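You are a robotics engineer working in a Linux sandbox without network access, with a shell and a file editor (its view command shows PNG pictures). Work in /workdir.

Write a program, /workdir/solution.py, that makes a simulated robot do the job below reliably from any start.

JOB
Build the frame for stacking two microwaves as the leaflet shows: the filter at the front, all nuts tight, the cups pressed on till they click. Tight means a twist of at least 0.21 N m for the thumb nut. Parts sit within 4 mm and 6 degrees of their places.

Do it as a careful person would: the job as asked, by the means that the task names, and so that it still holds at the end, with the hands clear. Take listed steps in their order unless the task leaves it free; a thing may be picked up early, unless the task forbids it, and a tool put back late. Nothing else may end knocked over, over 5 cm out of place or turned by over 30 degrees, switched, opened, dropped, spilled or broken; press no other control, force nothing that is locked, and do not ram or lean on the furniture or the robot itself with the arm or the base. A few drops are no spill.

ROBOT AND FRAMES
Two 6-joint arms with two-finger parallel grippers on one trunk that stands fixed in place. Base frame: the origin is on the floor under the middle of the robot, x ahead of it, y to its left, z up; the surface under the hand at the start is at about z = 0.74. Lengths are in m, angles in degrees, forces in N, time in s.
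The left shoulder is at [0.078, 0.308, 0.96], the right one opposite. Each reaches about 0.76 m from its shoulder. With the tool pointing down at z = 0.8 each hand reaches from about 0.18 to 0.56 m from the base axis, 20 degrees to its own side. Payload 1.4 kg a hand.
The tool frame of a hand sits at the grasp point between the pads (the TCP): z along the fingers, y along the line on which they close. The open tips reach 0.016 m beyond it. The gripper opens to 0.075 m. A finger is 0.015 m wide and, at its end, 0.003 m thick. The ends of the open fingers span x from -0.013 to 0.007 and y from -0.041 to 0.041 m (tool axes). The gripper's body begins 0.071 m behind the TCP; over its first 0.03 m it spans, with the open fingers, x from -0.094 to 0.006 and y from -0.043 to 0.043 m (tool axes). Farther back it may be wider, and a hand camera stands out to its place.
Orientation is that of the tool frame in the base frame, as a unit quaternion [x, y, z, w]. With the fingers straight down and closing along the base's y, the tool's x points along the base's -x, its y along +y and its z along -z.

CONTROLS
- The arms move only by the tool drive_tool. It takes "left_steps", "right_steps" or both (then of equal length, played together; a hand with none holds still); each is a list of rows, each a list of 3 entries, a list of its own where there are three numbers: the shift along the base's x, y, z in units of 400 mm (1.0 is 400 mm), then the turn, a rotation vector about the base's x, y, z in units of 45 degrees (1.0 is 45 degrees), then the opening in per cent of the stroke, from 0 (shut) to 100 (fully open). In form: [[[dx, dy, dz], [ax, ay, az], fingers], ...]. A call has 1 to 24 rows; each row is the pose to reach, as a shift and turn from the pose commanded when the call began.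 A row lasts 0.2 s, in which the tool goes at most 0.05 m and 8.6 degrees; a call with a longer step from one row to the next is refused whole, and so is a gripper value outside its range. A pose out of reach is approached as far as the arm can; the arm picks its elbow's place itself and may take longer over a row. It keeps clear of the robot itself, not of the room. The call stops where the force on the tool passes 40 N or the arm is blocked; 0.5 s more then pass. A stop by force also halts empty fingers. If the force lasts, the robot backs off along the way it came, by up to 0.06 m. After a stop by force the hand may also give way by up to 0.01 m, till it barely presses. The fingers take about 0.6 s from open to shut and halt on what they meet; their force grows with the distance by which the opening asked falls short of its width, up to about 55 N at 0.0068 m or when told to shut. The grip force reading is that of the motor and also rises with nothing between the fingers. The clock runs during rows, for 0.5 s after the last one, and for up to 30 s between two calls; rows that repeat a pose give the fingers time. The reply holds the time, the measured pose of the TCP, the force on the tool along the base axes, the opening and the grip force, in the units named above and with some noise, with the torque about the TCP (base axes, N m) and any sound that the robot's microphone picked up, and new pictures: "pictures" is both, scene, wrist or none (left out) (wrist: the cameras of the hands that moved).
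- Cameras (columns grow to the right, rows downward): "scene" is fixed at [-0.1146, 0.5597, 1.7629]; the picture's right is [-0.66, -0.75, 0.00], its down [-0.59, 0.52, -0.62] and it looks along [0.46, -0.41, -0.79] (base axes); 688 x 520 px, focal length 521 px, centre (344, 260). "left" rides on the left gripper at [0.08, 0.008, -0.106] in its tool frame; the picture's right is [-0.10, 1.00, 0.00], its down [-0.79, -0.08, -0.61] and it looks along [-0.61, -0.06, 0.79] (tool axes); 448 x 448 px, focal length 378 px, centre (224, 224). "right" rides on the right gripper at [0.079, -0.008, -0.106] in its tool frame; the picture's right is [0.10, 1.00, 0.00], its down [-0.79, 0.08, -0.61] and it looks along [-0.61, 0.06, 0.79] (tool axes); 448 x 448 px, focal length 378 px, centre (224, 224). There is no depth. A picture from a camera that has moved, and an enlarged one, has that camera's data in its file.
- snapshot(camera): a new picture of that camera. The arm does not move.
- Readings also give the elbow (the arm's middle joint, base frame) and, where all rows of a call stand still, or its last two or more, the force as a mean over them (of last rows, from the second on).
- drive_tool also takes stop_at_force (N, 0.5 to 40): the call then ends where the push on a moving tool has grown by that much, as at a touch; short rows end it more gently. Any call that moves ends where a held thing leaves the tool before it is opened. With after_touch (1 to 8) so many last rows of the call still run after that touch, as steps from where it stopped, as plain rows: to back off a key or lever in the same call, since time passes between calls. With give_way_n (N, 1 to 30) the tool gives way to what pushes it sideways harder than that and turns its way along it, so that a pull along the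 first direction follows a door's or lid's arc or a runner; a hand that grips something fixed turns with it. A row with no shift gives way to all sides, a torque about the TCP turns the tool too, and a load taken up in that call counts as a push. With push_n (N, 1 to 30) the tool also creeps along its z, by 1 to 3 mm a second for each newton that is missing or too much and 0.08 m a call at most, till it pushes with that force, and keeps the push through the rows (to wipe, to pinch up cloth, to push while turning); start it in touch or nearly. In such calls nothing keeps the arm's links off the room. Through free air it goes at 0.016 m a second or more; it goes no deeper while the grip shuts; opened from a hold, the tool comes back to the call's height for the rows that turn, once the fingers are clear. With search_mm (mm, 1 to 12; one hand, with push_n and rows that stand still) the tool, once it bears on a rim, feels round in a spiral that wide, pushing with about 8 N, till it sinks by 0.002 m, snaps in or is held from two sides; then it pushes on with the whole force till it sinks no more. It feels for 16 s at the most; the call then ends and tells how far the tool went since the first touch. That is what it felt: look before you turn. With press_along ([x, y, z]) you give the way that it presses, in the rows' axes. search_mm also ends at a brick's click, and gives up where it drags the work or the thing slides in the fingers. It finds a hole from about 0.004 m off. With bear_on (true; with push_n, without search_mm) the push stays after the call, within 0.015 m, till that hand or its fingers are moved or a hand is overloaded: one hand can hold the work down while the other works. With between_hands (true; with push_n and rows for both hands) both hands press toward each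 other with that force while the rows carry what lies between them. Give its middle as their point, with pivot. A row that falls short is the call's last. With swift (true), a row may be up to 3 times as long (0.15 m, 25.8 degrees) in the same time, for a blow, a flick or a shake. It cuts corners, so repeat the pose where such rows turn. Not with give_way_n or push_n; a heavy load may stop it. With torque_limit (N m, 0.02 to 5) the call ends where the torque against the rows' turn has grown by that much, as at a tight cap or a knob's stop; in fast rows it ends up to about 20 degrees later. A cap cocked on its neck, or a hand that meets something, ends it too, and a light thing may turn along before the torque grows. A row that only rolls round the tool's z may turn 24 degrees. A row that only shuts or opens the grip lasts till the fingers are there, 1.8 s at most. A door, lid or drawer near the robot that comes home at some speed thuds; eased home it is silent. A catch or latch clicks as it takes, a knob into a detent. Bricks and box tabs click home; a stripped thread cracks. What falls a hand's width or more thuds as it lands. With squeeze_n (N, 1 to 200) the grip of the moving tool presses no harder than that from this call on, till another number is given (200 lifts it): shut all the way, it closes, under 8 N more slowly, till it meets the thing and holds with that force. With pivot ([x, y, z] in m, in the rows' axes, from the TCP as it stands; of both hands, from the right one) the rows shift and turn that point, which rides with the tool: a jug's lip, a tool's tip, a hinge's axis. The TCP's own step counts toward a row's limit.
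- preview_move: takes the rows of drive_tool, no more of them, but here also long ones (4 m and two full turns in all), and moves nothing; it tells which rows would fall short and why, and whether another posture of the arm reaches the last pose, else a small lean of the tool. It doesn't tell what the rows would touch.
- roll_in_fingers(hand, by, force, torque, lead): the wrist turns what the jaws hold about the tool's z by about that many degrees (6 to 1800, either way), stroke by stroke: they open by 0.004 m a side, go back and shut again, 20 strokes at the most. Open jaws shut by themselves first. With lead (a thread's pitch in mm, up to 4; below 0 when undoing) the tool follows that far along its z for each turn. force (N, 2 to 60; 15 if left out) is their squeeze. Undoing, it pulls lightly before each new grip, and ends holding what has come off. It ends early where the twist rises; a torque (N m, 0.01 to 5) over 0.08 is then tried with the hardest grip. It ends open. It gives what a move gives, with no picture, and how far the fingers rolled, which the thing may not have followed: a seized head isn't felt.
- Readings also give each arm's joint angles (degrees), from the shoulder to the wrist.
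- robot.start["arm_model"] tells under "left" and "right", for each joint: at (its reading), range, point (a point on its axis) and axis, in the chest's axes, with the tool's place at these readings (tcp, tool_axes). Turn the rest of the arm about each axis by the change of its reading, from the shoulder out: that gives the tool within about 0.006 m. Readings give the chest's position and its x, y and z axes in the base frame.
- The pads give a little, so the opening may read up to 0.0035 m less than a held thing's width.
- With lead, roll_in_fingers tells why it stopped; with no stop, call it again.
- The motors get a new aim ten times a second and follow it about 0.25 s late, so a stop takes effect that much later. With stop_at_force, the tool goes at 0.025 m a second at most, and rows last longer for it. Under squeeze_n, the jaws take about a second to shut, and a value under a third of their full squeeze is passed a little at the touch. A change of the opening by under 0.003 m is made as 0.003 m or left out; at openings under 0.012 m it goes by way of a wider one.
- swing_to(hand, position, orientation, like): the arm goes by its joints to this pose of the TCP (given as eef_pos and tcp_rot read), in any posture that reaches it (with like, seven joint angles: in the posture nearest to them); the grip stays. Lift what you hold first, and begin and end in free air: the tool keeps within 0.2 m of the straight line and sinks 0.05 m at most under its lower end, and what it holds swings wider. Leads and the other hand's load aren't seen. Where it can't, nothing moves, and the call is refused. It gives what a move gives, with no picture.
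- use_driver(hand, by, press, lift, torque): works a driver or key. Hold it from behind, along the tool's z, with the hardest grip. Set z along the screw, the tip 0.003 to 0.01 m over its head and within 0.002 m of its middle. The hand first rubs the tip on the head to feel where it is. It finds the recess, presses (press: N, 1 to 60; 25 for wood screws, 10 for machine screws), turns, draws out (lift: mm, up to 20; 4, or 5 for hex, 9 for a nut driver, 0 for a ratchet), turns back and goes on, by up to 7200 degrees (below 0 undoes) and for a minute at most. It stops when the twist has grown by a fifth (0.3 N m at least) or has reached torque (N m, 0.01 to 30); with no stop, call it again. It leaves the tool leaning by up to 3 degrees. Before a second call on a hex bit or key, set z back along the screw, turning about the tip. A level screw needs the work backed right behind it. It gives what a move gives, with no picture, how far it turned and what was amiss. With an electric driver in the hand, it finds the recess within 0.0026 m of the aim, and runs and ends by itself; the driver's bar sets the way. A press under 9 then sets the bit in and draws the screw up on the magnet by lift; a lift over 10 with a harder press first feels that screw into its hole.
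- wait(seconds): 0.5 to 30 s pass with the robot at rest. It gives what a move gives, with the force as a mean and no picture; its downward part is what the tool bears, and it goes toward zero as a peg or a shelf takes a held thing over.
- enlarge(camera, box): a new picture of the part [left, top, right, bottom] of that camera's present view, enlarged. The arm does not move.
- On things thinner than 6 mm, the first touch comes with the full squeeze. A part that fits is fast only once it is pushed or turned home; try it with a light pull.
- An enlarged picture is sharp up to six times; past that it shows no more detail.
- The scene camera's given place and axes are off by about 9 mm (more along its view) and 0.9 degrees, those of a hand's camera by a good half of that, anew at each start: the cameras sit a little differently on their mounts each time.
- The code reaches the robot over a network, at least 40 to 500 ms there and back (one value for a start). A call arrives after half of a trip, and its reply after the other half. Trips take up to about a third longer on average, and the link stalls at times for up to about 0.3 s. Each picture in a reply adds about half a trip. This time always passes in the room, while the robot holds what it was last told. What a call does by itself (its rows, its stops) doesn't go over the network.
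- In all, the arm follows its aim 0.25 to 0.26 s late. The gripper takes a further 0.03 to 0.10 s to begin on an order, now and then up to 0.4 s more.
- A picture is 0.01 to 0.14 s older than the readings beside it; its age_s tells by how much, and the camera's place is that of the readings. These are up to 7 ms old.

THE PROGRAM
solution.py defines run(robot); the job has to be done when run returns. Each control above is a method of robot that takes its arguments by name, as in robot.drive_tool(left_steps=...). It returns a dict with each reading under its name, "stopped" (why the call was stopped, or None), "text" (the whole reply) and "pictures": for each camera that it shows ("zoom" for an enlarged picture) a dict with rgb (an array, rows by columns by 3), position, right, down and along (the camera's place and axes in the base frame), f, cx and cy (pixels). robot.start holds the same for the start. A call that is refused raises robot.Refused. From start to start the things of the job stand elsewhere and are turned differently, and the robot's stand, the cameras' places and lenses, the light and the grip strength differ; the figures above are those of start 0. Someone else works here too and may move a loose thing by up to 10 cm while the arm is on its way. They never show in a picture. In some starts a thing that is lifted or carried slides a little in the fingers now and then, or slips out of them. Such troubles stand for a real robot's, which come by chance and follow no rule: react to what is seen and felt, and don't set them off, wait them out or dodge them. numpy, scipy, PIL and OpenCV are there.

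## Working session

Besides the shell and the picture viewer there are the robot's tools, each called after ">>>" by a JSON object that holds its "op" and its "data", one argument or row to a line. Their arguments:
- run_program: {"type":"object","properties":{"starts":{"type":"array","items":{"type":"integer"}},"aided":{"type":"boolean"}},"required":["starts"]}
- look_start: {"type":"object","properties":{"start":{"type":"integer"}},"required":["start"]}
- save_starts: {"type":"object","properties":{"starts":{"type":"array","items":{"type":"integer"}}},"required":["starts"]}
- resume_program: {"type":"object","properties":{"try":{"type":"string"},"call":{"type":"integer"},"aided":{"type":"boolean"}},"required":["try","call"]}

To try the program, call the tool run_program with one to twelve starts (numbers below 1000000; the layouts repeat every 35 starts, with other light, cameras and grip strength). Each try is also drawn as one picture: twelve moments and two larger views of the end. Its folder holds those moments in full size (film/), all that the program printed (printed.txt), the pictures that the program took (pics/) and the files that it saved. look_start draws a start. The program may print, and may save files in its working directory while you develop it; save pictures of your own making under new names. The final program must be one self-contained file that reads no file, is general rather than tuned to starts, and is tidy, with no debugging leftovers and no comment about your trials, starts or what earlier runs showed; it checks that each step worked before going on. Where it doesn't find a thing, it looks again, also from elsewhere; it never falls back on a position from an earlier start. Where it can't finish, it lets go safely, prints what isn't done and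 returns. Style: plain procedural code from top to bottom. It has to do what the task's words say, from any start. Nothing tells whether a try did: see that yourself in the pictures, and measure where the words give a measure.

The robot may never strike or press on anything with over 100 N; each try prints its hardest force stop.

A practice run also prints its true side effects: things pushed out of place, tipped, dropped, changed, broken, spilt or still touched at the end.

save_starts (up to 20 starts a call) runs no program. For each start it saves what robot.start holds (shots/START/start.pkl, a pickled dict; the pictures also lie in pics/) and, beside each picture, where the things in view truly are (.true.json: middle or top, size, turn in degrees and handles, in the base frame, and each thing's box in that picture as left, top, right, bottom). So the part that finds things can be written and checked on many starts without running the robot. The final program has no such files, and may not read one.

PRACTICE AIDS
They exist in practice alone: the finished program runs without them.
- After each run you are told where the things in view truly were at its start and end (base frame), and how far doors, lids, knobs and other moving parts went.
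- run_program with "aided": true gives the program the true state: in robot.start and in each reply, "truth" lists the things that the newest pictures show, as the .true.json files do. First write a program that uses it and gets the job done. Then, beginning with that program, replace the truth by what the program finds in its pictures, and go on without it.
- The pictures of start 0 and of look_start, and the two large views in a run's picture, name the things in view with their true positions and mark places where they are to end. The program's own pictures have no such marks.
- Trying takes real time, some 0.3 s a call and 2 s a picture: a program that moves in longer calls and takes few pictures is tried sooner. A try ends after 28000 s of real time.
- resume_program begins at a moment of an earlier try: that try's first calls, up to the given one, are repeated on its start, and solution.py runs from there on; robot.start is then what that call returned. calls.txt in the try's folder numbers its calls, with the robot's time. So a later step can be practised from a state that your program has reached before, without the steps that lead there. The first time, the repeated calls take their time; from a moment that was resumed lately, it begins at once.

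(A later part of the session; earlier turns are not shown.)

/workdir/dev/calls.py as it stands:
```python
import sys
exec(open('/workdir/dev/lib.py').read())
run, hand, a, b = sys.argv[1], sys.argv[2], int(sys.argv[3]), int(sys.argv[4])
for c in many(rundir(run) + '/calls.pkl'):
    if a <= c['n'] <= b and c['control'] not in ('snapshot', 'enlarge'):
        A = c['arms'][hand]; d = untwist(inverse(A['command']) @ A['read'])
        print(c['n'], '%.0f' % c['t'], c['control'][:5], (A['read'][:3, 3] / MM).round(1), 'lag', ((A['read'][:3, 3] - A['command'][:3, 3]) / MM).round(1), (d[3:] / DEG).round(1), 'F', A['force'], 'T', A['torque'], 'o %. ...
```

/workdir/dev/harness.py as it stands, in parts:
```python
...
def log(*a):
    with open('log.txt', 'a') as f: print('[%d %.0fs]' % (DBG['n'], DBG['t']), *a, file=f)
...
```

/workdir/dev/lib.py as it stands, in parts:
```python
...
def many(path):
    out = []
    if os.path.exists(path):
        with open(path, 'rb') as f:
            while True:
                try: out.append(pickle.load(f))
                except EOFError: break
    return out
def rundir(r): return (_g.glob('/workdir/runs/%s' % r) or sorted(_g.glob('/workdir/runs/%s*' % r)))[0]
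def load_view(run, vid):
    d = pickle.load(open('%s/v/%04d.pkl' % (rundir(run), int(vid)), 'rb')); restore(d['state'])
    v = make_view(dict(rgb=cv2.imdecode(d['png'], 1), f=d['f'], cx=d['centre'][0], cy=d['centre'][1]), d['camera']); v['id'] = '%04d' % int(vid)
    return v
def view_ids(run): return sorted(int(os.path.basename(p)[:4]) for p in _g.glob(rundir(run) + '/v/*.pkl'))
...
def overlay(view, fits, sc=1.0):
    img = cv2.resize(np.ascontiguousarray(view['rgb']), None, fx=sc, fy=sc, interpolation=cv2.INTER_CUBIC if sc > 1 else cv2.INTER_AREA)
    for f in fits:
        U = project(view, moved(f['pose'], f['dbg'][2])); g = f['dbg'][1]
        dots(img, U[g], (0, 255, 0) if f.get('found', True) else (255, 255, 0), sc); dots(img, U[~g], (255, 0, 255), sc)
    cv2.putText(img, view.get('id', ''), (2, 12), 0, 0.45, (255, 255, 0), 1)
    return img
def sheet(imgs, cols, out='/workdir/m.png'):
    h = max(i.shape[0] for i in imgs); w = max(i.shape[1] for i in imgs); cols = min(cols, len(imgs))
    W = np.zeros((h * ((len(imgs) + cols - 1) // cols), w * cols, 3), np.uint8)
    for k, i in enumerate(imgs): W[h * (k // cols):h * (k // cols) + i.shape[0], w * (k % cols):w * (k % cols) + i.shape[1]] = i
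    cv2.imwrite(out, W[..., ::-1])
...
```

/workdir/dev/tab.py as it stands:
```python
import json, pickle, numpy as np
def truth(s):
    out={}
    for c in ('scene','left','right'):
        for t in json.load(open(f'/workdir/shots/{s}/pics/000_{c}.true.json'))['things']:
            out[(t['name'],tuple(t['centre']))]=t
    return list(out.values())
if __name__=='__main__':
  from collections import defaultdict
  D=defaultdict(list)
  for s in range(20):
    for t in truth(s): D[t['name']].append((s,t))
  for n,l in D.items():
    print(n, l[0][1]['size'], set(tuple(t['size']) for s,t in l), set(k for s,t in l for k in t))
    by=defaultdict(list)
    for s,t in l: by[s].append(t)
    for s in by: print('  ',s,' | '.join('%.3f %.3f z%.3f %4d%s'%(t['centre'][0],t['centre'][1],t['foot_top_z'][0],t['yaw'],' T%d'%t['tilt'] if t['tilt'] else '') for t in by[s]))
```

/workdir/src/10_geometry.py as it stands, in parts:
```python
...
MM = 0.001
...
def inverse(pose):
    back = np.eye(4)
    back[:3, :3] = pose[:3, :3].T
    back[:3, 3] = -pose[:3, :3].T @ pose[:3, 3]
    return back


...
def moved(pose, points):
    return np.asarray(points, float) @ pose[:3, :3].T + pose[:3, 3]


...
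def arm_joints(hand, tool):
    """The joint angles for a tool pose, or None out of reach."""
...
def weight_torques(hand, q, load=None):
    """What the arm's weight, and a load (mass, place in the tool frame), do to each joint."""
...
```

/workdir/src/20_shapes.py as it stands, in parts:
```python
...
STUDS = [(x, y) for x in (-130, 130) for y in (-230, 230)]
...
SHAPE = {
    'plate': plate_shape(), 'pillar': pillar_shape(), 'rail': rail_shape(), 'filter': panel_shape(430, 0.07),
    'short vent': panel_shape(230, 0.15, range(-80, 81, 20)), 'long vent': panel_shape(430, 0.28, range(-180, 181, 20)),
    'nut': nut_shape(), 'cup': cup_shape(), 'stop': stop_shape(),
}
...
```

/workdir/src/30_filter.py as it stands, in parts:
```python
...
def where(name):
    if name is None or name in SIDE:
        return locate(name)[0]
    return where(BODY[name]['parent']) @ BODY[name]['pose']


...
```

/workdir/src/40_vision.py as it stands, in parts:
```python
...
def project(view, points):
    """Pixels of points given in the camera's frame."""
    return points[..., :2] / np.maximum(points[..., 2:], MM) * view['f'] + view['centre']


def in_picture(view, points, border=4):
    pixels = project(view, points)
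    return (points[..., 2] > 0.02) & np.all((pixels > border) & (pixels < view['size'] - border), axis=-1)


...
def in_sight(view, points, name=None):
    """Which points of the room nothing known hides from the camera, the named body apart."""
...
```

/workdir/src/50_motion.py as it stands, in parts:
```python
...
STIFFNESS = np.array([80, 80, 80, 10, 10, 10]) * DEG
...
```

```bash
cd /workdir; grep -v "see.*\(pillar\|plate\)" runs/024_start0/log.txt | cut -c1-170 | grep -v "^\s*File\|^    " | head -150
```

```text
[216 325s] RESUMED /workdir/runs/023_start0/ck/0216_pillars.pkl 325.3 325.3
[219 330s]   see 0219 right long vent 1 OK  sup 0.79 n 491 sur 1.3 (3.06 2.38 1.98 | -1.28 -0.19 0.25) 
[223 338s]   see 0223 left  long vent 1 OK  sup 0.74 n 515 sur 3.7 (-1.24 -1.36 -2.10 | 0.20 -0.17 -0.05) 
[223 338s] grasp long vent 1 22 15.6 ('right', 'steep 59', 3, array([11.,  0., 24.]), array([ 18.,  80.,  36.,  17.,  50., -67.]))
[228 349s]   see 0228 right long vent 1 OK  sup 0.51 n 448 sur 2.7 (-0.55 -0.45 0.80 | -0.24 0.06 -0.34) 
[228 349s] grasp long vent 1 22 15.2 ('right', 'steep 59', 3, array([11.,  0., 24.]), array([ 18.,  79.,  37.,  17.,  50., -67.]))
[230 353s]    hover [[1.2, -0.1, 0.6]] 0.32
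[231 354s] closed long vent 1 2.5 of 3.0 55.1 (-2.67 -6.82 -0.13 | 1.29 -0.23 -0.81)
[232 357s] lifted [-13.3799  -2.9712 -39.2713] [ 1.816  -0.9394  5.9175] [-10.7  -2.6  -3.3]
[234 358s]   see 0234 right long vent 1 OK  sup 0.96 n 487 sur 3.6 (0.21 -1.52 -3.49 | 2.35 1.78 0.20) 
[237 363s]   see 0237 right long vent 1 OK  sup 0.82 n 532 sur 1.6 (-0.10 0.01 0.01 | -0.10 -0.00 0.03) 
[240 369s]   see 0240 left  long vent 1 BAD sup 0.52 n 353 sur 6.0 (-1.05 0.22 3.08 | -0.22 -1.03 -0.10) 
[240 369s]   see 0240 left  long vent 1 OK  sup 0.87 n 382 sur 4.3 (-0.33 1.46 -3.07 | -1.06 -2.50 0.13) 
[243 374s]   see 0243 left  long vent 1 OK  sup 0.89 n 383 sur 3.2 (1.17 0.30 -1.08 | -0.09 0.17 0.06) 
[247 378s]   see 0247 right long vent 1 OK  sup 0.91 n 545 sur 3.8 (-0.05 -0.27 -0.02 | 0.55 0.05 -0.04) 
[249 380s]   see 0249 left  long vent 1 OK  sup 0.90 n 378 sur 5.2 (-1.23 0.62 -0.01 | -0.07 -0.11 -0.17) 
[249 380s]    hover [[0.5, 2.5, -9.2], [-0.8, 2.5, -4.4]] 0.70
[250 382s]    hover [[-1.9, -0.1, -3.9], [-1.2, -0.1, -4.1]] 0.78
[251 385s]    hover [[-0.2, -0.9, -4.3], [-0.1, -0.9, -5.6]] 0.26
[252 388s]    hover [[-1.6, -1.8, -0.0], [-0.5, -1.8, -2.7]] 0.80
[253 391s]    hover [[-1.0, -1.2, -1.3], [-0.6, -1.2, -4.0]] 0.50
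[254 394s]    hover [[0.0, -1.3, 1.5], [0.9, -1.3, 0.4]] 0.19
[258 400s]   see 0258 left  long vent 1 OK  sup 0.86 n 359 sur 3.1 (0.37 -0.09 0.45 | -0.25 0.18 0.10) 
[258 400s] entered [[1.3, -0.6, 40.9], [1.2, -0.6, 39.7]] [ 6.6  2.  -2.3]
[259 401s] sunk [[1.2, 0.2, 37.2], [1.1, 0.2, 38.2]] [-1.9 -1.2 -0.9] lean 9.000000000000227
[264 406s]   see 0264 left  long vent 1 OK  sup 0.80 n 389 sur 1.3 (0.50 -1.16 1.41 | -0.53 -0.05 -0.03) 
[264 406s]   see 0264 left  long vent 1 OK  sup 0.79 n 389 sur 0.3 (-0.05 -0.05 -0.09 | -0.02 0.02 -0.01) 
[264 406s] SEATED? long vent 1 True [[1.1, 0.6, 1.1], [1.4, 0.6, 1.3]] 0.5176886969290049
[265 408s] CHECKPOINT long real 331
[269 415s]   see 0269 left  short vent 1 OK  sup 0.85 n 316 sur 2.5 (-2.28 5.00 -0.13 | 3.77 -0.03 -0.20) 
[272 418s]   see 0272 left  short vent 1 OK  sup 0.86 n 229 sur 5.0 (-0.07 0.09 0.52 | 0.77 0.07 0.04) 
[272 418s] grasp short vent 1 22 0.4 ('left', 'steep 9', 3, array([ 2.,  0., 18.]), array([-12.,  47.,  84.,  43.,  93., -12.]))
[276 422s]   see 0276 left  short vent 1 OK  sup 0.55 n 379 sur 2.5 (0.28 0.32 -0.08 | -0.04 -0.65 -0.14) 
[276 422s] grasp short vent 1 22 0.4 ('left', 'steep 9', 3, array([ 2.,  0., 18.]), array([-12.,  46.,  84.,  42.,  93., -12.]))
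[278 425s]    hover [[-0.6, 1.6, -0.1]] 0.26
[279 427s] closed short vent 1 2.5 of 3.0 55.0 (1.56 -1.89 2.06 | 1.06 0.09 0.10)
[280 429s] lifted [ -2.9921  -1.8359 -13.7127] [-0.8349  0.1315 -4.9583] [-0.8  0.  -2.3]
[282 430s]   see 0282 left  short vent 1 OK  sup 0.95 n 230 sur 3.9 (0.00 0.68 -1.50 | -3.34 -0.06 0.93) 
[285 434s]   see 0285 left  long vent 1 OK  sup 0.80 n 266 sur 2.8 (0.08 1.09 -1.21 | 0.12 0.03 -0.09) 
[285 434s]   see 0285 left  short vent 1 OK  sup 0.93 n 257 sur 2.3 (-7.50 0.02 2.28 | -0.01 -0.48 0.00) 
[288 440s]   see 0288 right long vent 1 OK  sup 0.81 n 237 sur 4.1 (-1.52 1.69 -1.29 | 0.40 -0.01 0.02) 
[288 440s]   see 0288 right short vent 1 BAD sup 0.55 n 354 sur 1.3 (0.12 -0.12 0.29 | 0.06 0.85 0.00) 
[288 440s]   see 0288 right short vent 1 OK  sup 0.83 n 349 sur 5.2 (7.79 -0.49 0.29 | 1.42 0.78 -0.13) 
[291 444s]   see 0291 right long vent 1 BAD sup 0.63 n 38 sur 1.0 (0.61 -0.00 0.01 | 0.01 -0.04 0.06) 
[291 444s]   see 0291 right short vent 1 OK  sup 0.71 n 298 sur 3.8 (0.05 -0.22 0.42 | 0.97 -0.12 0.06) 
[295 447s]   see 0295 left  long vent 1 OK  sup 0.83 n 235 sur 1.4 (-0.03 0.30 -0.44 | 0.08 0.00 -0.02) 
[295 447s]   see 0295 left  short vent 1 BAD sup 0.88 n 236 sur 9.6 (0.17 0.29 -0.60 | -1.86 -0.02 0.00) 
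[295 447s]   see 0295 left  short vent 1 OK  sup 0.89 n 235 sur 5.1 (0.13 0.28 -0.94 | -2.20 -0.50 0.09) 
[297 448s]   see 0297 right long vent 1 OK  sup 0.68 n 37 sur 1.1 (0.04 0.09 -0.18 | 0.03 -0.00 0.00) 
[297 448s]   see 0297 right short vent 1 OK  sup 0.61 n 321 sur 0.7 (-0.52 0.03 0.05 | -0.01 0.52 -0.03) 
[297 448s]    hover [[-0.5, -0.1, -0.9], [-0.5, 0.7, -0.9]] 2.29
[298 452s]    hover [[1.5, 1.0, 1.6], [1.4, 1.8, 2.1]] 1.71
[299 454s]    hover [[0.3, 1.2, 0.4], [0.3, 1.7, 0.5]] 0.99
[300 457s]    hover [[-0.0, 0.2, -0.6], [0.0, -0.6, -0.8]] 0.32
[303 460s]   see 0303 right long vent 1 OK  sup 0.70 n 37 sur 1.0 (0.01 0.08 -0.13 | 0.03 -0.00 0.00) 
[303 460s]   see 0303 right short vent 1 OK  sup 0.69 n 301 sur 3.5 (0.95 -0.32 0.19 | 0.11 0.08 -0.07) 
[303 460s] entered [[1.4, 0.1, 38.9], [1.4, -0.9, 39.3]] [-0.9 -0.6 -0.7]
[304 464s] sunk [[1.5, 0.7, -1.2], [1.5, 0.2, -0.5]] [ 0.3 -0.2  1.3] lean 8.537736462515939e-07
[309 469s]   see 0309 right short vent 1 OK  sup 0.77 n 294 sur 1.2 (1.32 0.46 0.20 | 0.71 -0.32 -0.15) 
[309 469s]   see 0309 right short vent 1 OK  sup 0.74 n 297 sur 1.1 (0.42 0.41 -0.32 | 0.13 -0.12 -0.12) 
[309 469s]   see 0309 right long vent 1 OK  sup 0.67 n 39 sur 1.0 (-0.06 0.04 -0.08 | 0.02 0.02 -0.01) 
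[309 469s] SEATED? short vent 1 True [[1.9, 1.7, -0.9], [1.8, 0.7, 0.8]] 0.9833183585256409
[310 471s] CHECKPOINT short real 421
[314 478s]   see 0314 right long vent 1 OK  sup 0.82 n 17 sur 1.5 (-0.75 -0.19 -0.75 | 0.08 0.05 -0.04) 
[314 478s]   see 0314 right short vent 2 OK  sup 0.98 n 106 sur 1.0 (-0.72 0.51 -0.05 | -0.79 -0.39 -0.65) 
[317 481s]   see 0317 right short vent 2 OK  sup 0.97 n 238 sur 5.9 (0.12 -0.57 0.04 | -1.17 -0.04 0.06) 
[317 481s] grasp short vent 2 22 0.4 ('right', 'steep 8', 3, array([ 2.,  0., 18.]), array([-9., 50., 77., 45., 91., -7.]))
[321 485s]   see 0321 right short vent 2 OK  sup 0.94 n 408 sur 2.4 (-0.22 -0.27 0.63 | 0.18 0.08 0.07) 
[321 485s] grasp short vent 2 22 0.4 ('right', 'steep 8', 3, array([ 2.,  0., 18.]), array([-9., 50., 77., 46., 91., -7.]))
[323 489s]    hover [[-0.5, -1.7, 1.2]] 0.27
[324 491s]    hover [[-0.9, -1.9, -0.2]] 0.27
[326 496s] closed short vent 2 2.5 of 3.0 54.8 (0.61 -1.07 0.41 | -0.10 0.03 0.21)
[327 498s] lifted [ -4.3444   0.9041 -13.3207] [-1.3607  0.041  -2.5631] [-0.2  0.6 -2.8]
[329 499s]   see 0329 right short vent 2 OK  sup 0.94 n 217 sur 3.8 (0.01 0.16 9.20 | 0.63 5.25 0.43) 
[332 503s]   see 0332 right long vent 1 OK  sup 0.72 n 283 sur 1.9 (-0.75 -0.20 -0.09 | 0.00 0.02 -0.06) 
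[332 503s]   see 0332 right short vent 2 OK  sup 0.96 n 246 sur 1.4 (0.02 -0.01 0.68 | -0.02 0.76 0.02) 
[335 509s]   see 0335 left  long vent 1 OK  sup 0.95 n 197 sur 3.0 (0.45 1.20 -1.48 | 0.23 -0.03 0.05) 
[335 509s]   see 0335 left  short vent 2 BAD sup 0.46 n 317 sur 1.0 (1.73 -0.08 -0.25 | 0.04 0.52 0.01) 
[335 509s]   see 0335 left  short vent 2 OK  sup 0.61 n 317 sur 3.2 (1.55 -0.09 0.98 | 1.24 -1.20 -0.07) 
[338 512s]   see 0338 left  short vent 2 BAD sup 0.40 n 317 sur 5.5 (-0.32 -0.12 -0.74 | 0.79 0.42 0.41) 
[338 512s]   see 0338 left  short vent 2 BAD sup 0.51 n 338 sur 3.9 (-0.29 -0.01 -4.70 | 1.32 -0.97 0.34) 
[338 512s]   see 0338 left  short vent 2 OK  sup 0.79 n 348 sur 2.3 (-0.04 0.09 -10.90 | 0.04 -4.43 -0.10) 
[342 516s]   see 0342 right long vent 1 OK  sup 0.70 n 261 sur 3.4 (-0.60 0.68 -1.15 | 0.17 0.02 -0.03) 
[342 516s]   see 0342 right short vent 2 OK  sup 0.85 n 245 sur 4.3 (-0.38 0.97 0.67 | -0.48 -0.11 0.39) 
[344 518s]   see 0344 left  short vent 2 OK  sup 0.82 n 352 sur 1.9 (-0.23 -0.21 0.54 | 0.06 -0.12 -0.01) 
[344 518s]    hover [[1.4, 0.5, 2.8], [1.4, 1.7, 5.3]] 0.68
[345 521s]    hover [[0.4, -0.9, 0.5], [0.3, -0.3, 0.7]] 0.21
[348 524s]   see 0348 left  short vent 2 BAD sup 0.68 n 348 sur 9.1 (0.42 -0.43 0.33 | -0.03 -1.00 -0.17) 
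[348 524s]   see 0348 left  short vent 2 OK  sup 0.73 n 348 sur 2.0 (0.43 -0.49 0.31 | -0.09 -1.10 -0.13) 
[348 524s] entered [[0.8, -0.6, 44.9], [0.8, -0.4, 49.9]] [0.5 0.9 4.7]
[351 531s]   see 0351 left  short vent 2 OK  sup 0.75 n 338 sur 5.5 (0.40 -0.19 0.46 | -0.21 -0.59 -0.14) 
[351 531s] entered [[8.3, -0.3, 38.0], [7.9, 0.1, 50.4]] [-0.7 -0.8  1.8]
[354 538s]   see 0354 left  short vent 2 OK  sup 0.77 n 336 sur 3.9 (0.82 0.17 -0.32 | -0.03 -0.15 -0.00) 
[354 538s] entered [[11.3, -1.3, 36.9], [10.9, 0.4, 50.7]] [ 0.2 -0.4  1.8]
[358 542s]   see 0358 right long vent 1 OK  sup 0.71 n 254 sur 1.6 (0.35 0.65 -0.10 | 0.09 -0.01 0.07) 
[358 542s]   see 0358 right short vent 2 OK  sup 0.75 n 216 sur 2.0 (0.00 0.13 0.01 | 0.06 -0.04 0.16) 
[360 543s]   see 0360 left  short vent 2 OK  sup 0.81 n 355 sur 1.8 (-0.50 -0.06 -0.34 | 0.05 0.09 -0.02) 
[360 543s]    hover [[-0.2, -1.2, 1.4], [-0.2, -0.2, 2.2]] 0.33
[361 546s]    hover [[0.6, -1.1, 0.6], [0.5, -0.1, 1.4]] 0.32
[362 549s]    hover [[-0.4, -1.3, -1.5], [-0.5, -0.1, -1.2]] 0.31
[363 552s]    hover [[-0.2, -1.1, 0.3], [-0.2, 0.1, 0.2]] 0.31
[364 554s]    hover [[0.9, 0.2, 1.0], [0.9, -0.4, 1.2]] 0.23
[367 558s]   see 0367 left  short vent 2 OK  sup 0.74 n 336 sur 1.4 (-0.01 -0.06 0.03 | -0.01 -0.16 -0.03) 
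[367 558s] entered [[8.1, 1.2, 42.8], [8.0, 1.0, 49.5]] [1.1 0.6 4.2]
[370 564s]   see 0370 left  short vent 2 OK  sup 0.76 n 336 sur 4.6 (0.75 0.19 -0.01 | 0.03 -0.40 -0.04) 
[370 564s] entered [[9.6, 1.3, 40.2], [9.4, 0.8, 49.5]] [-2.6 -0.1  1.9]
[373 571s]   see 0373 left  short vent 2 OK  sup 0.78 n 337 sur 1.6 (0.02 -0.06 0.24 | -0.03 -0.11 -0.04) 
[373 571s] entered [[10.9, 1.1, 40.1], [10.7, 0.9, 49.8]] [0.2 0.1 2.8]
[377 575s]   see 0377 right long vent 1 OK  sup 0.75 n 249 sur 3.0 (-0.95 -0.65 -0.12 | 0.06 0.01 -0.14) 
[377 575s]   see 0377 right short vent 2 OK  sup 0.77 n 235 sur 2.2 (0.00 0.10 0.05 | -0.02 -0.02 0.11) 
[379 576s]   see 0379 left  short vent 2 OK  sup 0.77 n 352 sur 2.3 (-0.68 -0.05 -0.44 | 0.04 0.08 -0.03) 
[379 576s]    hover [[0.0, 0.5, 1.4], [0.0, 1.5, 2.1]] 0.37
[380 579s]    hover [[-0.7, -0.6, 0.7], [-0.7, -0.1, -0.3]] 0.31
[383 582s]   see 0383 left  short vent 2 OK  sup 0.78 n 339 sur 1.5 (0.37 0.05 -0.11 | -0.02 -0.02 -0.04) 
[383 582s] entered [[0.4, 0.1, 38.4], [0.4, 0.4, 38.3]] [0.  0.7 0.1]
[384 586s] sunk [[0.8, 0.5, -0.2], [0.8, 0.6, 0.6]] [ 0.6 -0.4  3.1] lean 0.0
[389 591s]   see 0389 left  short vent 2 OK  sup 0.97 n 338 sur 0.7 (0.33 0.02 0.24 | 1.08 0.25 -0.02) 
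[389 591s]   see 0389 left  short vent 2 OK  sup 0.96 n 338 sur 0.3 (-0.03 0.08 0.10 | -0.04 0.03 -0.03) 
[389 591s] SEATED? short vent 2 True [[0.2, 0.6, 0.9], [0.2, 0.5, -0.1]] 1.074217031294379
[390 593s] CHECKPOINT short real 623
[394 600s]   see 0394 right filter 1 OK  sup 0.77 n 294 sur 0.9 (-1.08 -1.14 -1.92 | 0.54 0.22 -0.12) 
[398 608s]   see 0398 left  short vent 1 BAD sup 0.53 n 153 sur 3.2 (-0.02 1.06 -0.25 | 0.33 -0.04 0.04) 
[398 608s]   see 0398 left  filter 1 OK  sup 0.80 n 274 sur 1.9 (-0.14 -0.39 -0.46 | -0.03 -0.05 0.17) 
[398 608s] grasp filter 1 22 0.6 ('left', 'steep 1', 3, array([ 0.,  0., 18.]), array([ 59.,  35., 105.,  41.,  88., -34.]))
[402 613s]   see 0402 left  filter 1 OK  sup 0.77 n 256 sur 1.5 (-0.11 -0.06 1.10 | -0.26 -0.09 0.00) 
[402 613s] grasp filter 1 22 0.4 ('left', 'steep 0', 3, array([ 0.,  0., 18.]), array([ 59.,  35., 105.,  41.,  89., -34.]))
[404 616s]    hover [[-1.4, 1.2, -0.7]] 0.18
[405 619s]    hover [[-0.1, -0.5, 0.7]] 0.09
[406 621s] closed filter 1 2.2 of 3.0 54.9 (-0.11 -0.01 0.28 | -0.22 -0.05 0.24)
[407 623s] lifted [-1.3081  1.9359 -8.0379] [ 1.4194  0.0437 -1.3861] [-0.4  0.3 -1.2]
[409 624s]   see 0409 left  short vent 2 OK  sup 0.96 n 26 sur 0.8 (-0.02 -0.09 0.21 | -0.07 0.02 -0.00) 
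[409 624s]   see 0409 left  filter 1 OK  sup 0.91 n 130 sur 1.5 (-0.01 0.44 2.58 | 0.37 -0.56 0.67) 
[412 627s]   see 0412 left  short vent 2 OK  sup 1.00 n 64 sur 1.6 (0.05 0.10 -0.41 | 0.08 -0.04 0.00) 
[412 627s]   see 0412 left  filter 1 OK  sup 0.92 n 130 sur 0.6 (-0.00 -0.05 1.14 | 0.04 0.20 0.03) 
[415 634s]   see 0415 right short vent 1 OK  sup 0.69 n 59 sur 1.3 (-0.29 0.12 -0.31 | -0.04 0.02 0.02) 
[415 634s]   see 0415 right long vent 1 BAD sup 0.64 n 47 sur 2.4 (-0.45 -0.11 0.34 | -0.03 -0.01 -0.04) 
[415 634s]   see 0415 right filter 1 OK  sup 0.86 n 166 sur 1.7 (-0.35 0.29 -2.38 | -0.04 0.38 -0.01) 
[418 639s]   see 0418 right short vent 2 OK  sup 0.68 n 253 sur 3.0 (0.58 -0.62 0.47 | -0.17 -0.11 0.01) 
[418 639s]   see 0418 right long vent 1 OK  sup 0.82 n 230 sur 2.1 (0.14 0.26 -0.55 | 0.10 0.03 0.01) 
[418 639s]   see 0418 right filter 1 OK  sup 0.70 n 115 sur 2.5 (0.59 0.09 -0.13 | -0.11 -0.21 -0.06) 
[422 643s]   see 0422 left  filter 1 OK  sup 0.89 n 131 sur 0.4 (-0.00 -0.01 0.04 | 0.00 0.01 -0.01) 
[424 644s]   see 0424 right short vent 2 OK  sup 0.71 n 251 sur 2.7 (0.09 -0.27 -0.01 | -0.05 -0.03 0.02) 
[424 644s]   see 0424 right long vent 1 OK  sup 0.79 n 224 sur 2.1 (-0.11 0.04 -0.28 | 0.06 0.01 -0.00) 
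[424 644s]   see 0424 right filter 1 OK  sup 0.66 n 140 sur 0.9 (0.21 0.05 -0.18 | -0.05 0.04 -0.00) 
[424 644s]    hover [[-0.6, -0.0, 0.6], [-0.4, -0.0, -0.5]] 0.26
[427 648s]   see 0427 right short vent 2 OK  sup 0.72 n 253 sur 2.1 (0.06 -0.16 0.02 | -0.04 -0.02 0.01) 
[427 648s]   see 0427 right long vent 1 OK  sup 0.76 n 225 sur 0.8 (-0.01 0.04 -0.04 | 0.04 0.01 0.01) 
[427 648s]   see 0427 right filter 1 OK  sup 0.64 n 140 sur 0.7 (0.05 -0.13 0.05 | -0.04 -0.01 -0.01) 
[427 648s] entered [[-0.5, 0.0, 38.1], [-0.3, 0.0, 37.1]] [ 0.3  0.8 -0.1]
[428 651s] sunk [[-0.5, -0.6, -0.3], [-0.3, -0.6, 0.1]] [ 0.  -0.2  3.2] lean 0.0
```

View /workdir/runs/024_start0/film.png

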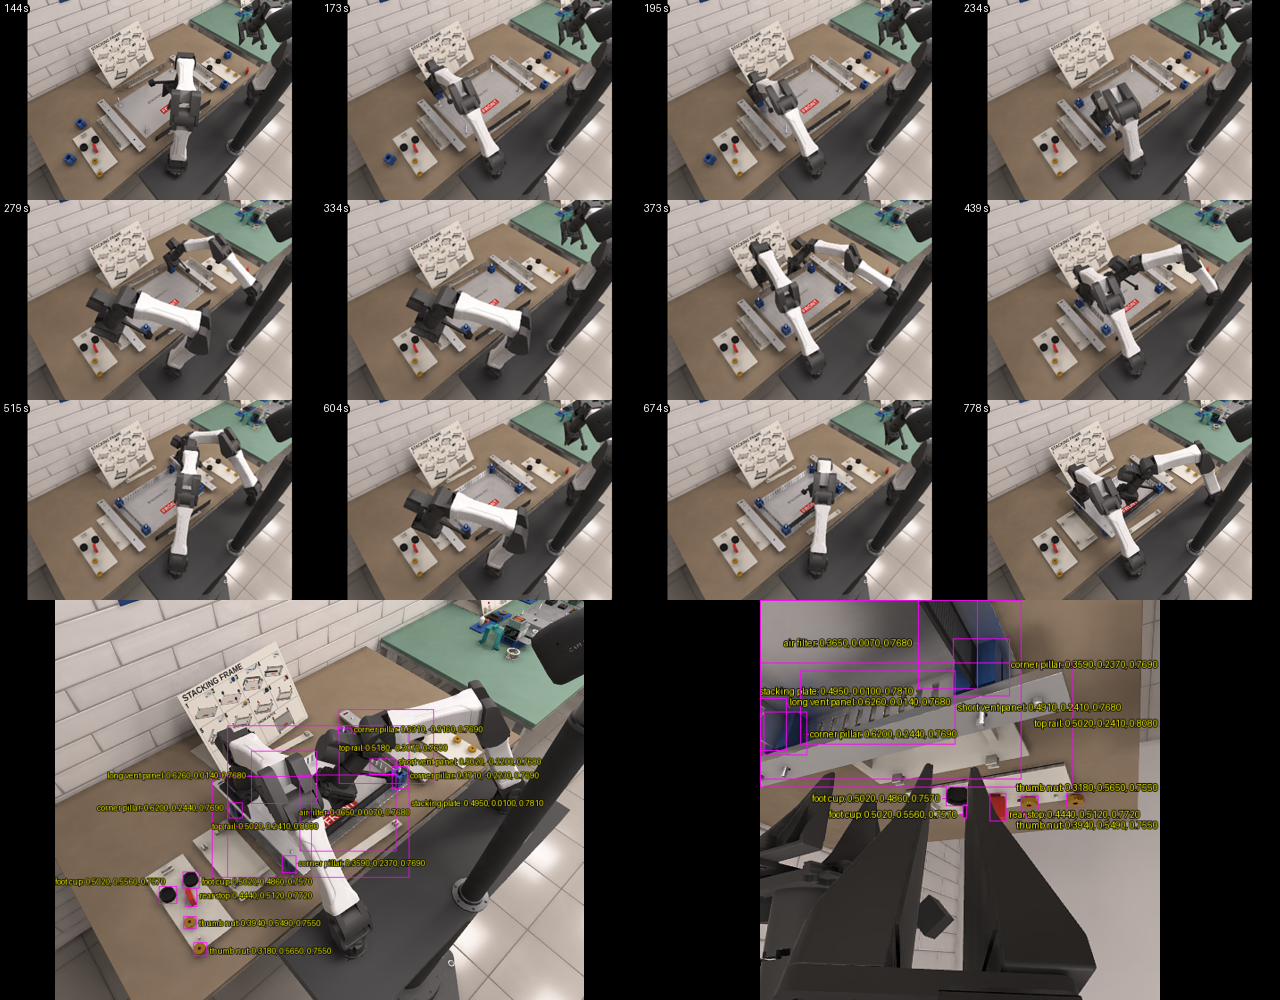

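```bash
cd /workdir; cat > dev/lg.sh <<'EOF'
#!/bin/bash
# lg.sh run from to [pattern of see lines to keep]
d=$(ls -d /workdir/runs/$1* | head -1)
awk -v a=${2:-0} -v b=${3:-99999} -v p="${4:-NOTHING}" '{n=substr($1,2)+0} /^\[/{keep=(n>=a&&n<=b)} keep&&($3!="see"||$0~p)&&($3!="hover"||"hover"~p){print}' $d/log.txt | sed 's/  */ /g; s/array//g; s/\([0-9]\.[0-9][0-9]\)[0-9]*/\1/g' | cut -c1-150
EOF
chmod +x dev/lg.sh; dev/lg.sh 024 429 9999 "rail" | grep -v "File\|^ *[a-z^~]" | head -70
```

```text
[433 656s] SEATED? filter 1 True [[0.3, 0.3, -0.9], [-1.4, 0.3, 4.9]] 2.87
[433 656s] SETBACK a filter does not sit in its place
[441 670s] grasp filter 1 22 0.5 ('left', 'steep 3', 3, ([ 0., 0., 18.]), ([ 48., 52., 75., 56., 87., -41.]))
[445 675s] grasp filter 1 22 0.3 ('left', 'steep 3', 3, ([ 0., 0., 18.]), ([ 48., 52., 75., 56., 87., -41.]))
[448 680s] closed filter 1 2.2 of 3.0 55.2 (1.73 1.05 1.57 | -0.04 0.21 -0.14)
[449 683s] lifted [ -3.22 1.37 -11.03] [ 1.35 3.49 -4.36] [ 1. -1.2 -2.2]
[469 709s] entered [[1.5, 0.4, 35.7], [-0.3, 0.4, 36.3]] [-0.7 0.1 1.3]
[470 712s] sunk [[-0.7, -0.4, -1.3], [-0.5, -0.4, 0.1]] [-1.2 0.6 3.6] lean 0.0
[475 718s] SEATED? filter 1 True [[0.4, -0.3, 0.8], [-1.0, -0.3, 1.9]] 2.56
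[476 719s] CHECKPOINT filter real 803
[480 726s] see 0480 left rail 1 OK sup 1.00 n 128 sur 1.1 (-1.00 -0.55 -1.60 | -0.72 0.60 0.18) 
[483 730s] see 0483 left rail 1 OK sup 0.98 n 123 sur 2.4 (0.49 -0.09 0.97 | 0.15 -0.48 -0.09) 
[483 730s] grasp rail 1 1 0.4 ('left', 'steep 7', 45, ([13., 0., 7.]), ([-4., 49., 84., 41., 89., -3.]))
[487 733s] see 0487 left rail 1 OK sup 0.95 n 201 sur 1.6 (0.17 -0.11 0.18 | 0.17 0.02 -0.03) 
[487 733s] grasp rail 1 1 0.3 ('left', 'steep 7', 45, ([13., 0., 7.]), ([-4., 49., 84., 41., 89., -3.]))
[490 738s] closed rail 1 44.9 of 45.0 55.2 (0.11 0.19 -0.24 | 0.06 0.10 -0.17)
[491 740s] lifted [ -9.66 0.01 -22.15] [-4.98 0.22 -9.86] [-1.5 -1.1 -6.9]
[493 741s] see 0493 left rail 1 OK sup 0.99 n 124 sur 0.8 (0.00 -0.40 -0.67 | 0.02 -0.15 -0.06) 
[496 746s] see 0496 left rail 1 OK sup 0.99 n 124 sur 0.7 (0.00 0.00 -0.15 | 0.00 -0.06 -0.01) 
[499 752s] see 0499 right rail 1 OK sup 0.78 n 261 sur 2.5 (-0.75 -0.11 -0.19 | 1.40 -0.10 0.10) 
[502 756s] see 0502 right rail 1 OK sup 0.87 n 271 sur 1.7 (0.18 0.22 0.25 | -0.06 0.03 -0.02) 
[506 759s] see 0506 left rail 1 OK sup 0.98 n 125 sur 0.4 (-0.01 -0.04 0.02 | -0.00 0.01 0.01) 
[508 761s] see 0508 right rail 1 OK sup 0.92 n 274 sur 1.4 (0.36 0.03 -0.23 | -0.02 -0.09 -0.03) 
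[513 770s] see 0513 right rail 1 OK sup 0.88 n 275 sur 0.8 (0.21 0.09 0.06 | 0.04 -0.02 -0.01) 
[513 770s] entered [[0.9, -0.4, 22.7], [0.9, 0.7, 24.7]] [ 0.3 1.1 -3.5]
[514 772s] sunk [[-1.0, 0.4, 4.5], [-1.0, 0.4, 4.0]] [2. 0.4 4. ] lean 0.0
[519 778s] see 0519 right rail 1 OK sup 0.92 n 306 sur 2.3 (0.06 1.35 5.40 | 0.33 -0.25 -0.02) 
[519 778s] see 0519 right rail 1 OK sup 0.90 n 308 sur 0.2 (0.01 0.06 -0.05 | 0.07 -0.00 0.00) 
[519 778s] SEATED? rail 1 True [[0.1, 1.5, 4.7], [0.1, 1.4, 5.9]] 0.46
[519 778s] SETBACK a rail does not sit in its place
[519 778s] Traceback (most recent call last):
<run_path>.Setback: a rail does not sit in its place

During handling of the above exception, another exception occurred:

Traceback (most recent call last):
RuntimeError: too many setbacks
```

```bash
cd /workdir; python3 dev/tab.py | grep -A2 -E "^(top rail|corner)" | cut -c1-130; python3 dev/calls.py 024 left 508 519;  python3 - <<'EOF'
exec(open('/workdir/dev/lib.py').read())
sheet([overlay(load_view('024',i),[],1.5) for i in (499,519)],2)
EOF
```

```text
top rail [0.045, 0.437, 0.017] {(0.045, 0.437, 0.017)} {'yaw', 'size', 'name', 'foot_top_z', 'tilt', 'box', 'centre'}
   0 0.497 0.325 z0.760  -90 | 0.518 -0.307 z0.760  -92
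   1 0.497 0.322 z0.760  -92 | 0.478 -0.321 z0.760  -92
--
corner pillar [0.04, 0.04, 0.05] {(0.04, 0.04, 0.05)} {'yaw', 'size', 'name', 'foot_top_z', 'tilt', 'box', 'centre'}
   0 0.485 0.642 z0.740   26 | 0.642 0.497 z0.740  -77 | 0.284 -0.382 z0.740   95 | 0.461 -0.655 z0.740  165
   1 0.219 0.579 z0.740 -117 | 0.315 0.467 z0.748   24 | 0.489 -0.636 z0.740  -14 | 0.311 -0.641 z0.740  -34
509 764 drive [500.3 240.2 844.4] lag [ -5.7   1.  -14.4] [-0.5  2.1  0.1] F [ 1.8  0.8 -4.9] T [-0.04, 0.01, -0.01] o 44.9 55.0
510 766 drive [502.8 240.1 845.2] lag [ -4.4   1.6 -14.3] [-0.4  1.9 -0.1] F [ 3.  -0.6 -4.8] T [0.0, 0.0, -0.03] o 44.9 55.1
511 769 drive [503.3 239.9 835.9] lag [-3.9  1.4 -8. ] [-0.3  1.2 -0.1] F [ 0.3  0.4 -2.8] T [0.0, 0.06, -0.04] o 44.9 54.7
512 770 wait [503.2 240.  835.8] lag [-4.   1.5 -8.1] [-0.2  1.3 -0.1] F [ 0.3  1.1 -3.5] T [-0.04, 0.01, 0.01] o 44.9 54.6
514 772 drive [501.2 238.3 816.1] lag [-0.7  0.3  9.1] [ 0.1  0.1 -0.3] F [2.  0.4 4. ] T [0.03, 0.24, 0.05] o 44.9 55.1
515 774 drive [501.2 239.4 817. ] lag [0.  1.1 0.9] [ 0.1 -0.  -0.1] F [-0.8 -0.1 -1.2] T [-0.01, -0.23, 0.03] o 44.9 55.4
516 775 drive [501.2 239.4 816.8] lag [0.  1.1 0.7] [ 0.1 -0.  -0.1] F [ 0.8 -0.1  0.9] T [0.04, -0.01, -0.01] o 56.9 0.1
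517 777 drive [501.8 241.6 873.7] lag [-1.4 -0.5 -9.7] [-0.   1.2  0.1] F [-0.4 -0.1 -2.3] T [0.03, -0.01, 0.02] o 56.9 0.0
518 778 wait [501.9 241.6 873.9] lag [-1.3 -0.5 -9.5] [-0.   1.1  0.1] F [-0.3 -1.2 -1.3] T [-0.01, 0.02, -0.01] o 56.9 0.0
```

View /workdir/m.png

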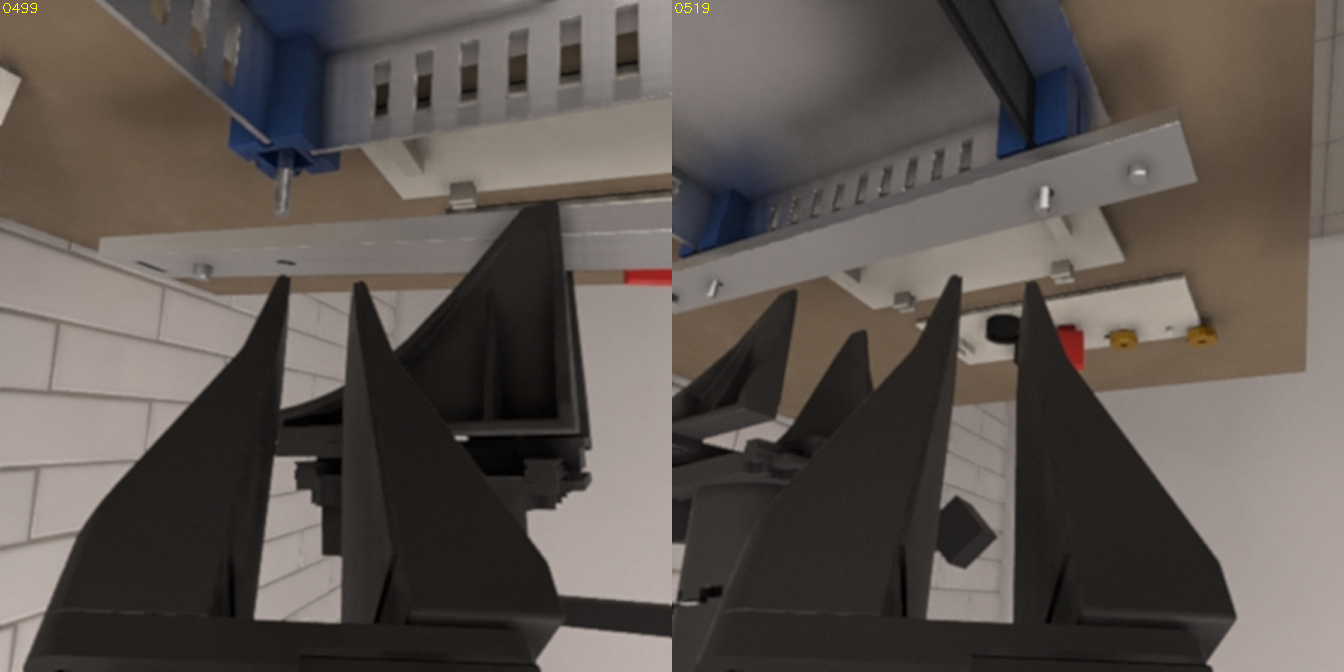

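```bash
cd /workdir; python3 - <<'EOF'
exec(open('/workdir/dev/lib.py').read())
out=[]
for run in ('023_start0','024'):
  for i in view_ids(run):
    v=load_view(run,i); cam=where(v['camera'])
    for x,y in STUDS:
        P=moved(where('plate'),[(x*MM,y*MM,0.06),(x*MM,y*MM,0.083),(x*MM,y*MM,0.04)])
        L=moved(inverse(cam),P)
        if in_picture(v,L,30).all() and in_sight(v,P[:2],'plate').all():
            U=project(v,L); out.append((np.linalg.norm(U[1]-U[2]),run,i,U[0]))
out.sort(key=lambda e:-e[0]); ims=[]
for s,run,i,u in out[:6]:
    v=load_view(run,i); h=int(s*0.9); 
    im=cv2.getRectSubPix(np.ascontiguousarray(v['rgb']),(2*h,2*h),tuple(map(float,u))); ims.append(cv2.resize(im,(400,400),interpolation=cv2.INTER_CUBIC)); print(run,i,s)
sheet(ims,3)
EOF
```

```text
023_start0 190 95.42979450192588
023_start0 139 86.38688571709108
023_start0 215 77.17073361499381
023_start0 165 64.78944671017928
024 499 55.94476775581467
024 219 54.48030704351232
```

View /workdir/m.png

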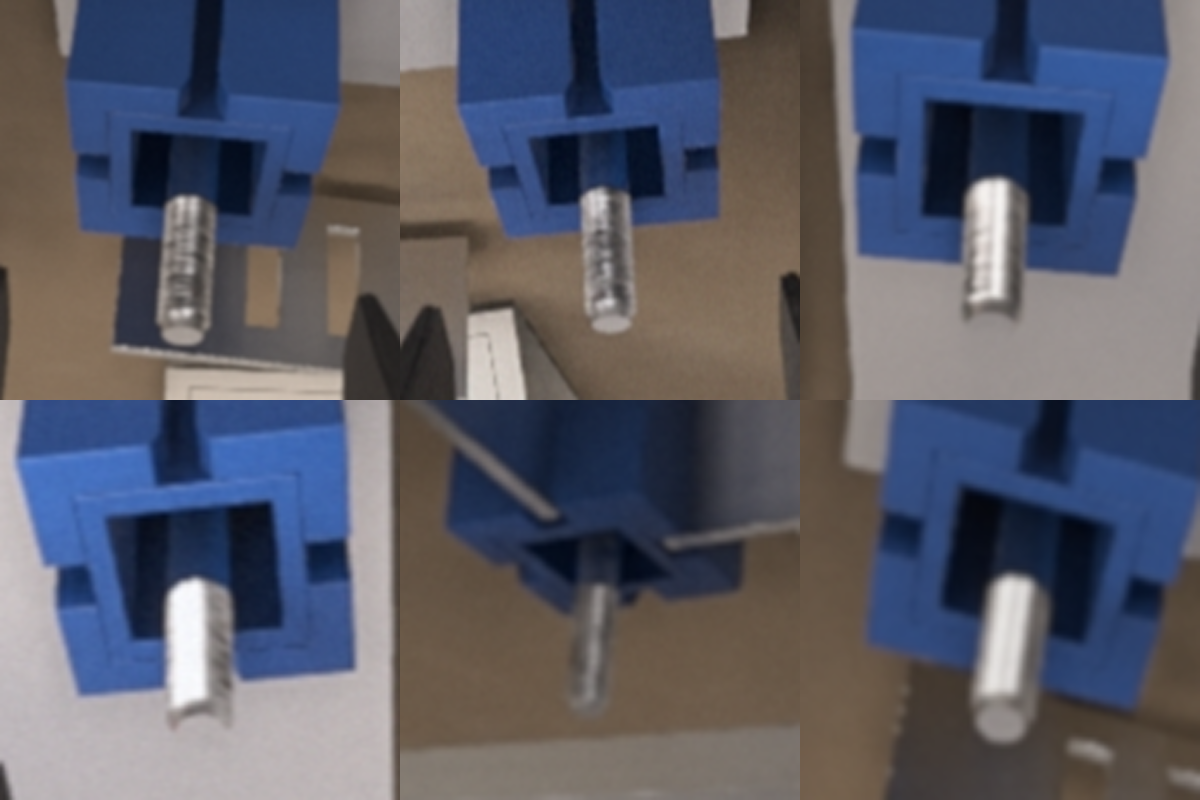

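```bash
cd /workdir; python3 - <<'EOF'
exec(open('/workdir/dev/lib.py').read())
ims=[]
for i in (329,335,338,344,348,433):
    v=load_view('024',i); F=many('%s/v/%04d.fit'%(rundir('024'),i)); last={f['name']:f for f in F}
    ims.append(overlay(v,[f for n,f in last.items() if n[:5] in('short','filte','pilla')],1.0))
sheet(ims,3)
EOF
```

```text
(no output)
```

View /workdir/m.png

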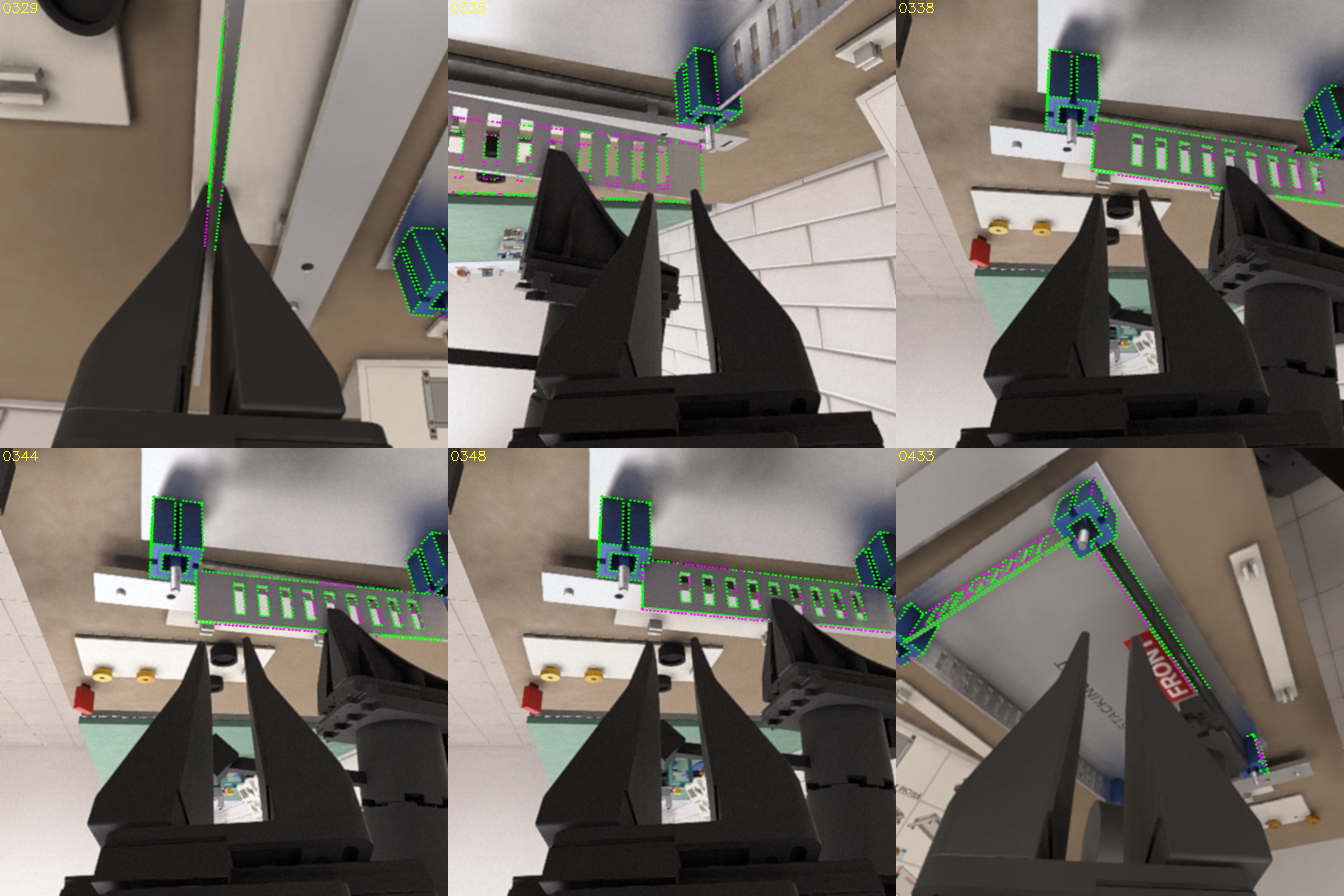

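```bash
cd /workdir; cat > dev/t19.py <<'EOF'
import sys
exec(open('/workdir/dev/lib.py').read())
from collections import defaultdict
D=defaultdict(list)
for run in sys.argv[1:]:
  prev=None
  for c in many(rundir(run)+'/calls.pkl'):
    for h,A in c['arms'].items():
        if c['control']=='wait' and A['held'] and A['read'][2,3]>0.84:
            qc=arm_joints(h,A['command']); unit=(weight_torques(h,A['q'])-weight_torques(h,A['q'],(1.0,np.array([0,0,0.01]))))/STIFFNESS
            D[A['held'].rsplit(' ',1)[0]].append((qc-A['q'],unit,c['n']))
for k,L in D.items():
    y=np.array([l[0] for l in L]); u=np.array([l[1] for l in L])
    print(k,len(L),'mass by joint',[(j,round(float((y[:,j]@u[:,j])/(u[:,j]@u[:,j])),3)) for j in (1,2,3,4)])
    for l in L[:7]: print('   ',l[2],l[0].round(2),(l[1]*SHAPE[k]['mass']).round(2))
EOF
python3 dev/t19.py 024 | cut -c1-140
```

```text
long vent 7 mass by joint [(1, 0.292), (2, 0.347), (3, 0.186), (4, 0.213)]
    233 [-0.11 -1.18 -0.94 -3.64 -0.37 -0.57] [ 0.   -1.35 -0.85 -2.84 -0.73 -0.42]
    236 [ 0.13 -1.46 -0.7  -0.95 -1.27 -0.15] [ 0.   -1.21 -0.73 -1.89 -1.28 -0.2 ]
    239 [ 0.13 -1.36 -0.8  -0.95 -1.27 -0.15] [ 0.   -1.21 -0.73 -1.89 -1.28 -0.2 ]
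    242 [ 0.13 -1.36 -0.8  -0.95 -1.27 -0.15] [ 0.   -1.21 -0.73 -1.89 -1.28 -0.2 ]
    246 [-0.2  -0.87 -1.47 -0.15 -0.57 -0.12] [ 0.   -1.22 -0.72 -1.82 -1.25 -0.18]
    248 [-0.2  -0.87 -1.57 -0.15 -0.57 -0.12] [ 0.   -1.21 -0.72 -1.81 -1.25 -0.18]
    257 [-0.11 -1.92 -0.21 -1.54 -0.89 -0.02] [ 0.   -1.21 -0.72 -1.82 -1.22 -0.19]
short vent 16 mass by joint [(1, 0.053), (2, 0.049), (3, 0.065), (4, 0.639)]
    281 [ 0.12 -1.64 -0.46  0.32  0.6  -0.06] [ 0.   -0.44 -0.27 -0.06  0.11 -0.02]
    284 [ 0.28  0.43 -0.75  0.58  0.34  0.23] [ 0.   -0.44 -0.26 -0.02  0.01 -0.01]
    287 [ 0.28  0.43 -0.75  0.58  0.34  0.23] [ 0.   -0.44 -0.26 -0.02  0.01 -0.01]
    290 [ 0.28  0.33 -0.75  0.48  0.34  0.23] [ 0.   -0.44 -0.26 -0.02  0.01 -0.01]
    294 [-0.18  0.21  0.11 -0.33 -0.31 -0.31] [ 0.   -0.44 -0.26 -0.02 -0.05  0.01]
    296 [-0.18  0.21  0.11 -0.33 -0.31 -0.31] [ 0.   -0.44 -0.26 -0.02 -0.05  0.01]
    328 [ 0.09 -1.3  -0.76  0.32  0.27 -0.19] [ 0.   -0.46 -0.26 -0.02  0.11 -0.02]
filter 12 mass by joint [(1, 0.024), (2, 0.153), (3, 0.21), (4, 0.257)]
    408 [ 0.1  -1.19 -0.35  0.38  0.17 -0.07] [ 0.   -0.16 -0.11  0.08  0.07  0.  ]
    411 [-0.03  0.14 -0.09  0.07  0.28  0.01] [ 0.   -0.2  -0.11  0.06  0.08 -0.  ]
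    414 [-0.03  0.14 -0.09  0.07  0.28  0.01] [ 0.   -0.2  -0.11  0.06  0.08 -0.  ]
    417 [-0.03  0.14  0.01  0.07  0.28  0.01] [ 0.   -0.2  -0.11  0.05  0.08 -0.  ]
    421 [0.17 0.63 0.07 0.   0.3  0.23] [ 0.   -0.2  -0.11  0.06  0.08 -0.  ]
    423 [0.17 0.63 0.07 0.   0.3  0.23] [ 0.   -0.2  -0.11  0.06  0.08 -0.  ]
    450 [-0.1  -0.83 -1.1   0.73  0.11  0.12] [ 0.   -0.2  -0.11  0.12  0.06  0.01]
rail 5 mass by joint [(1, 0.465), (2, 0.052), (3, -0.26), (4, 0.541)]
    495 [ 0.12 -1.3   0.29 -0.01 -0.28  0.16] [ 0.   -0.6  -0.34  0.05 -0.1   0.02]
    498 [ 0.12 -1.3   0.19 -0.01 -0.28  0.16] [ 0.   -0.6  -0.34  0.06 -0.1   0.02]
    501 [ 0.12 -1.4   0.19 -0.01 -0.28  0.16] [ 0.   -0.6  -0.34  0.06 -0.1   0.02]
    505 [-0.16 -1.47 -0.55  0.48 -0.38  0.25] [ 0.   -0.6  -0.34 -0.01 -0.14  0.03]
    507 [-0.16 -1.47 -0.55  0.48 -0.38  0.25] [ 0.   -0.6  -0.34 -0.01 -0.14  0.03]
```

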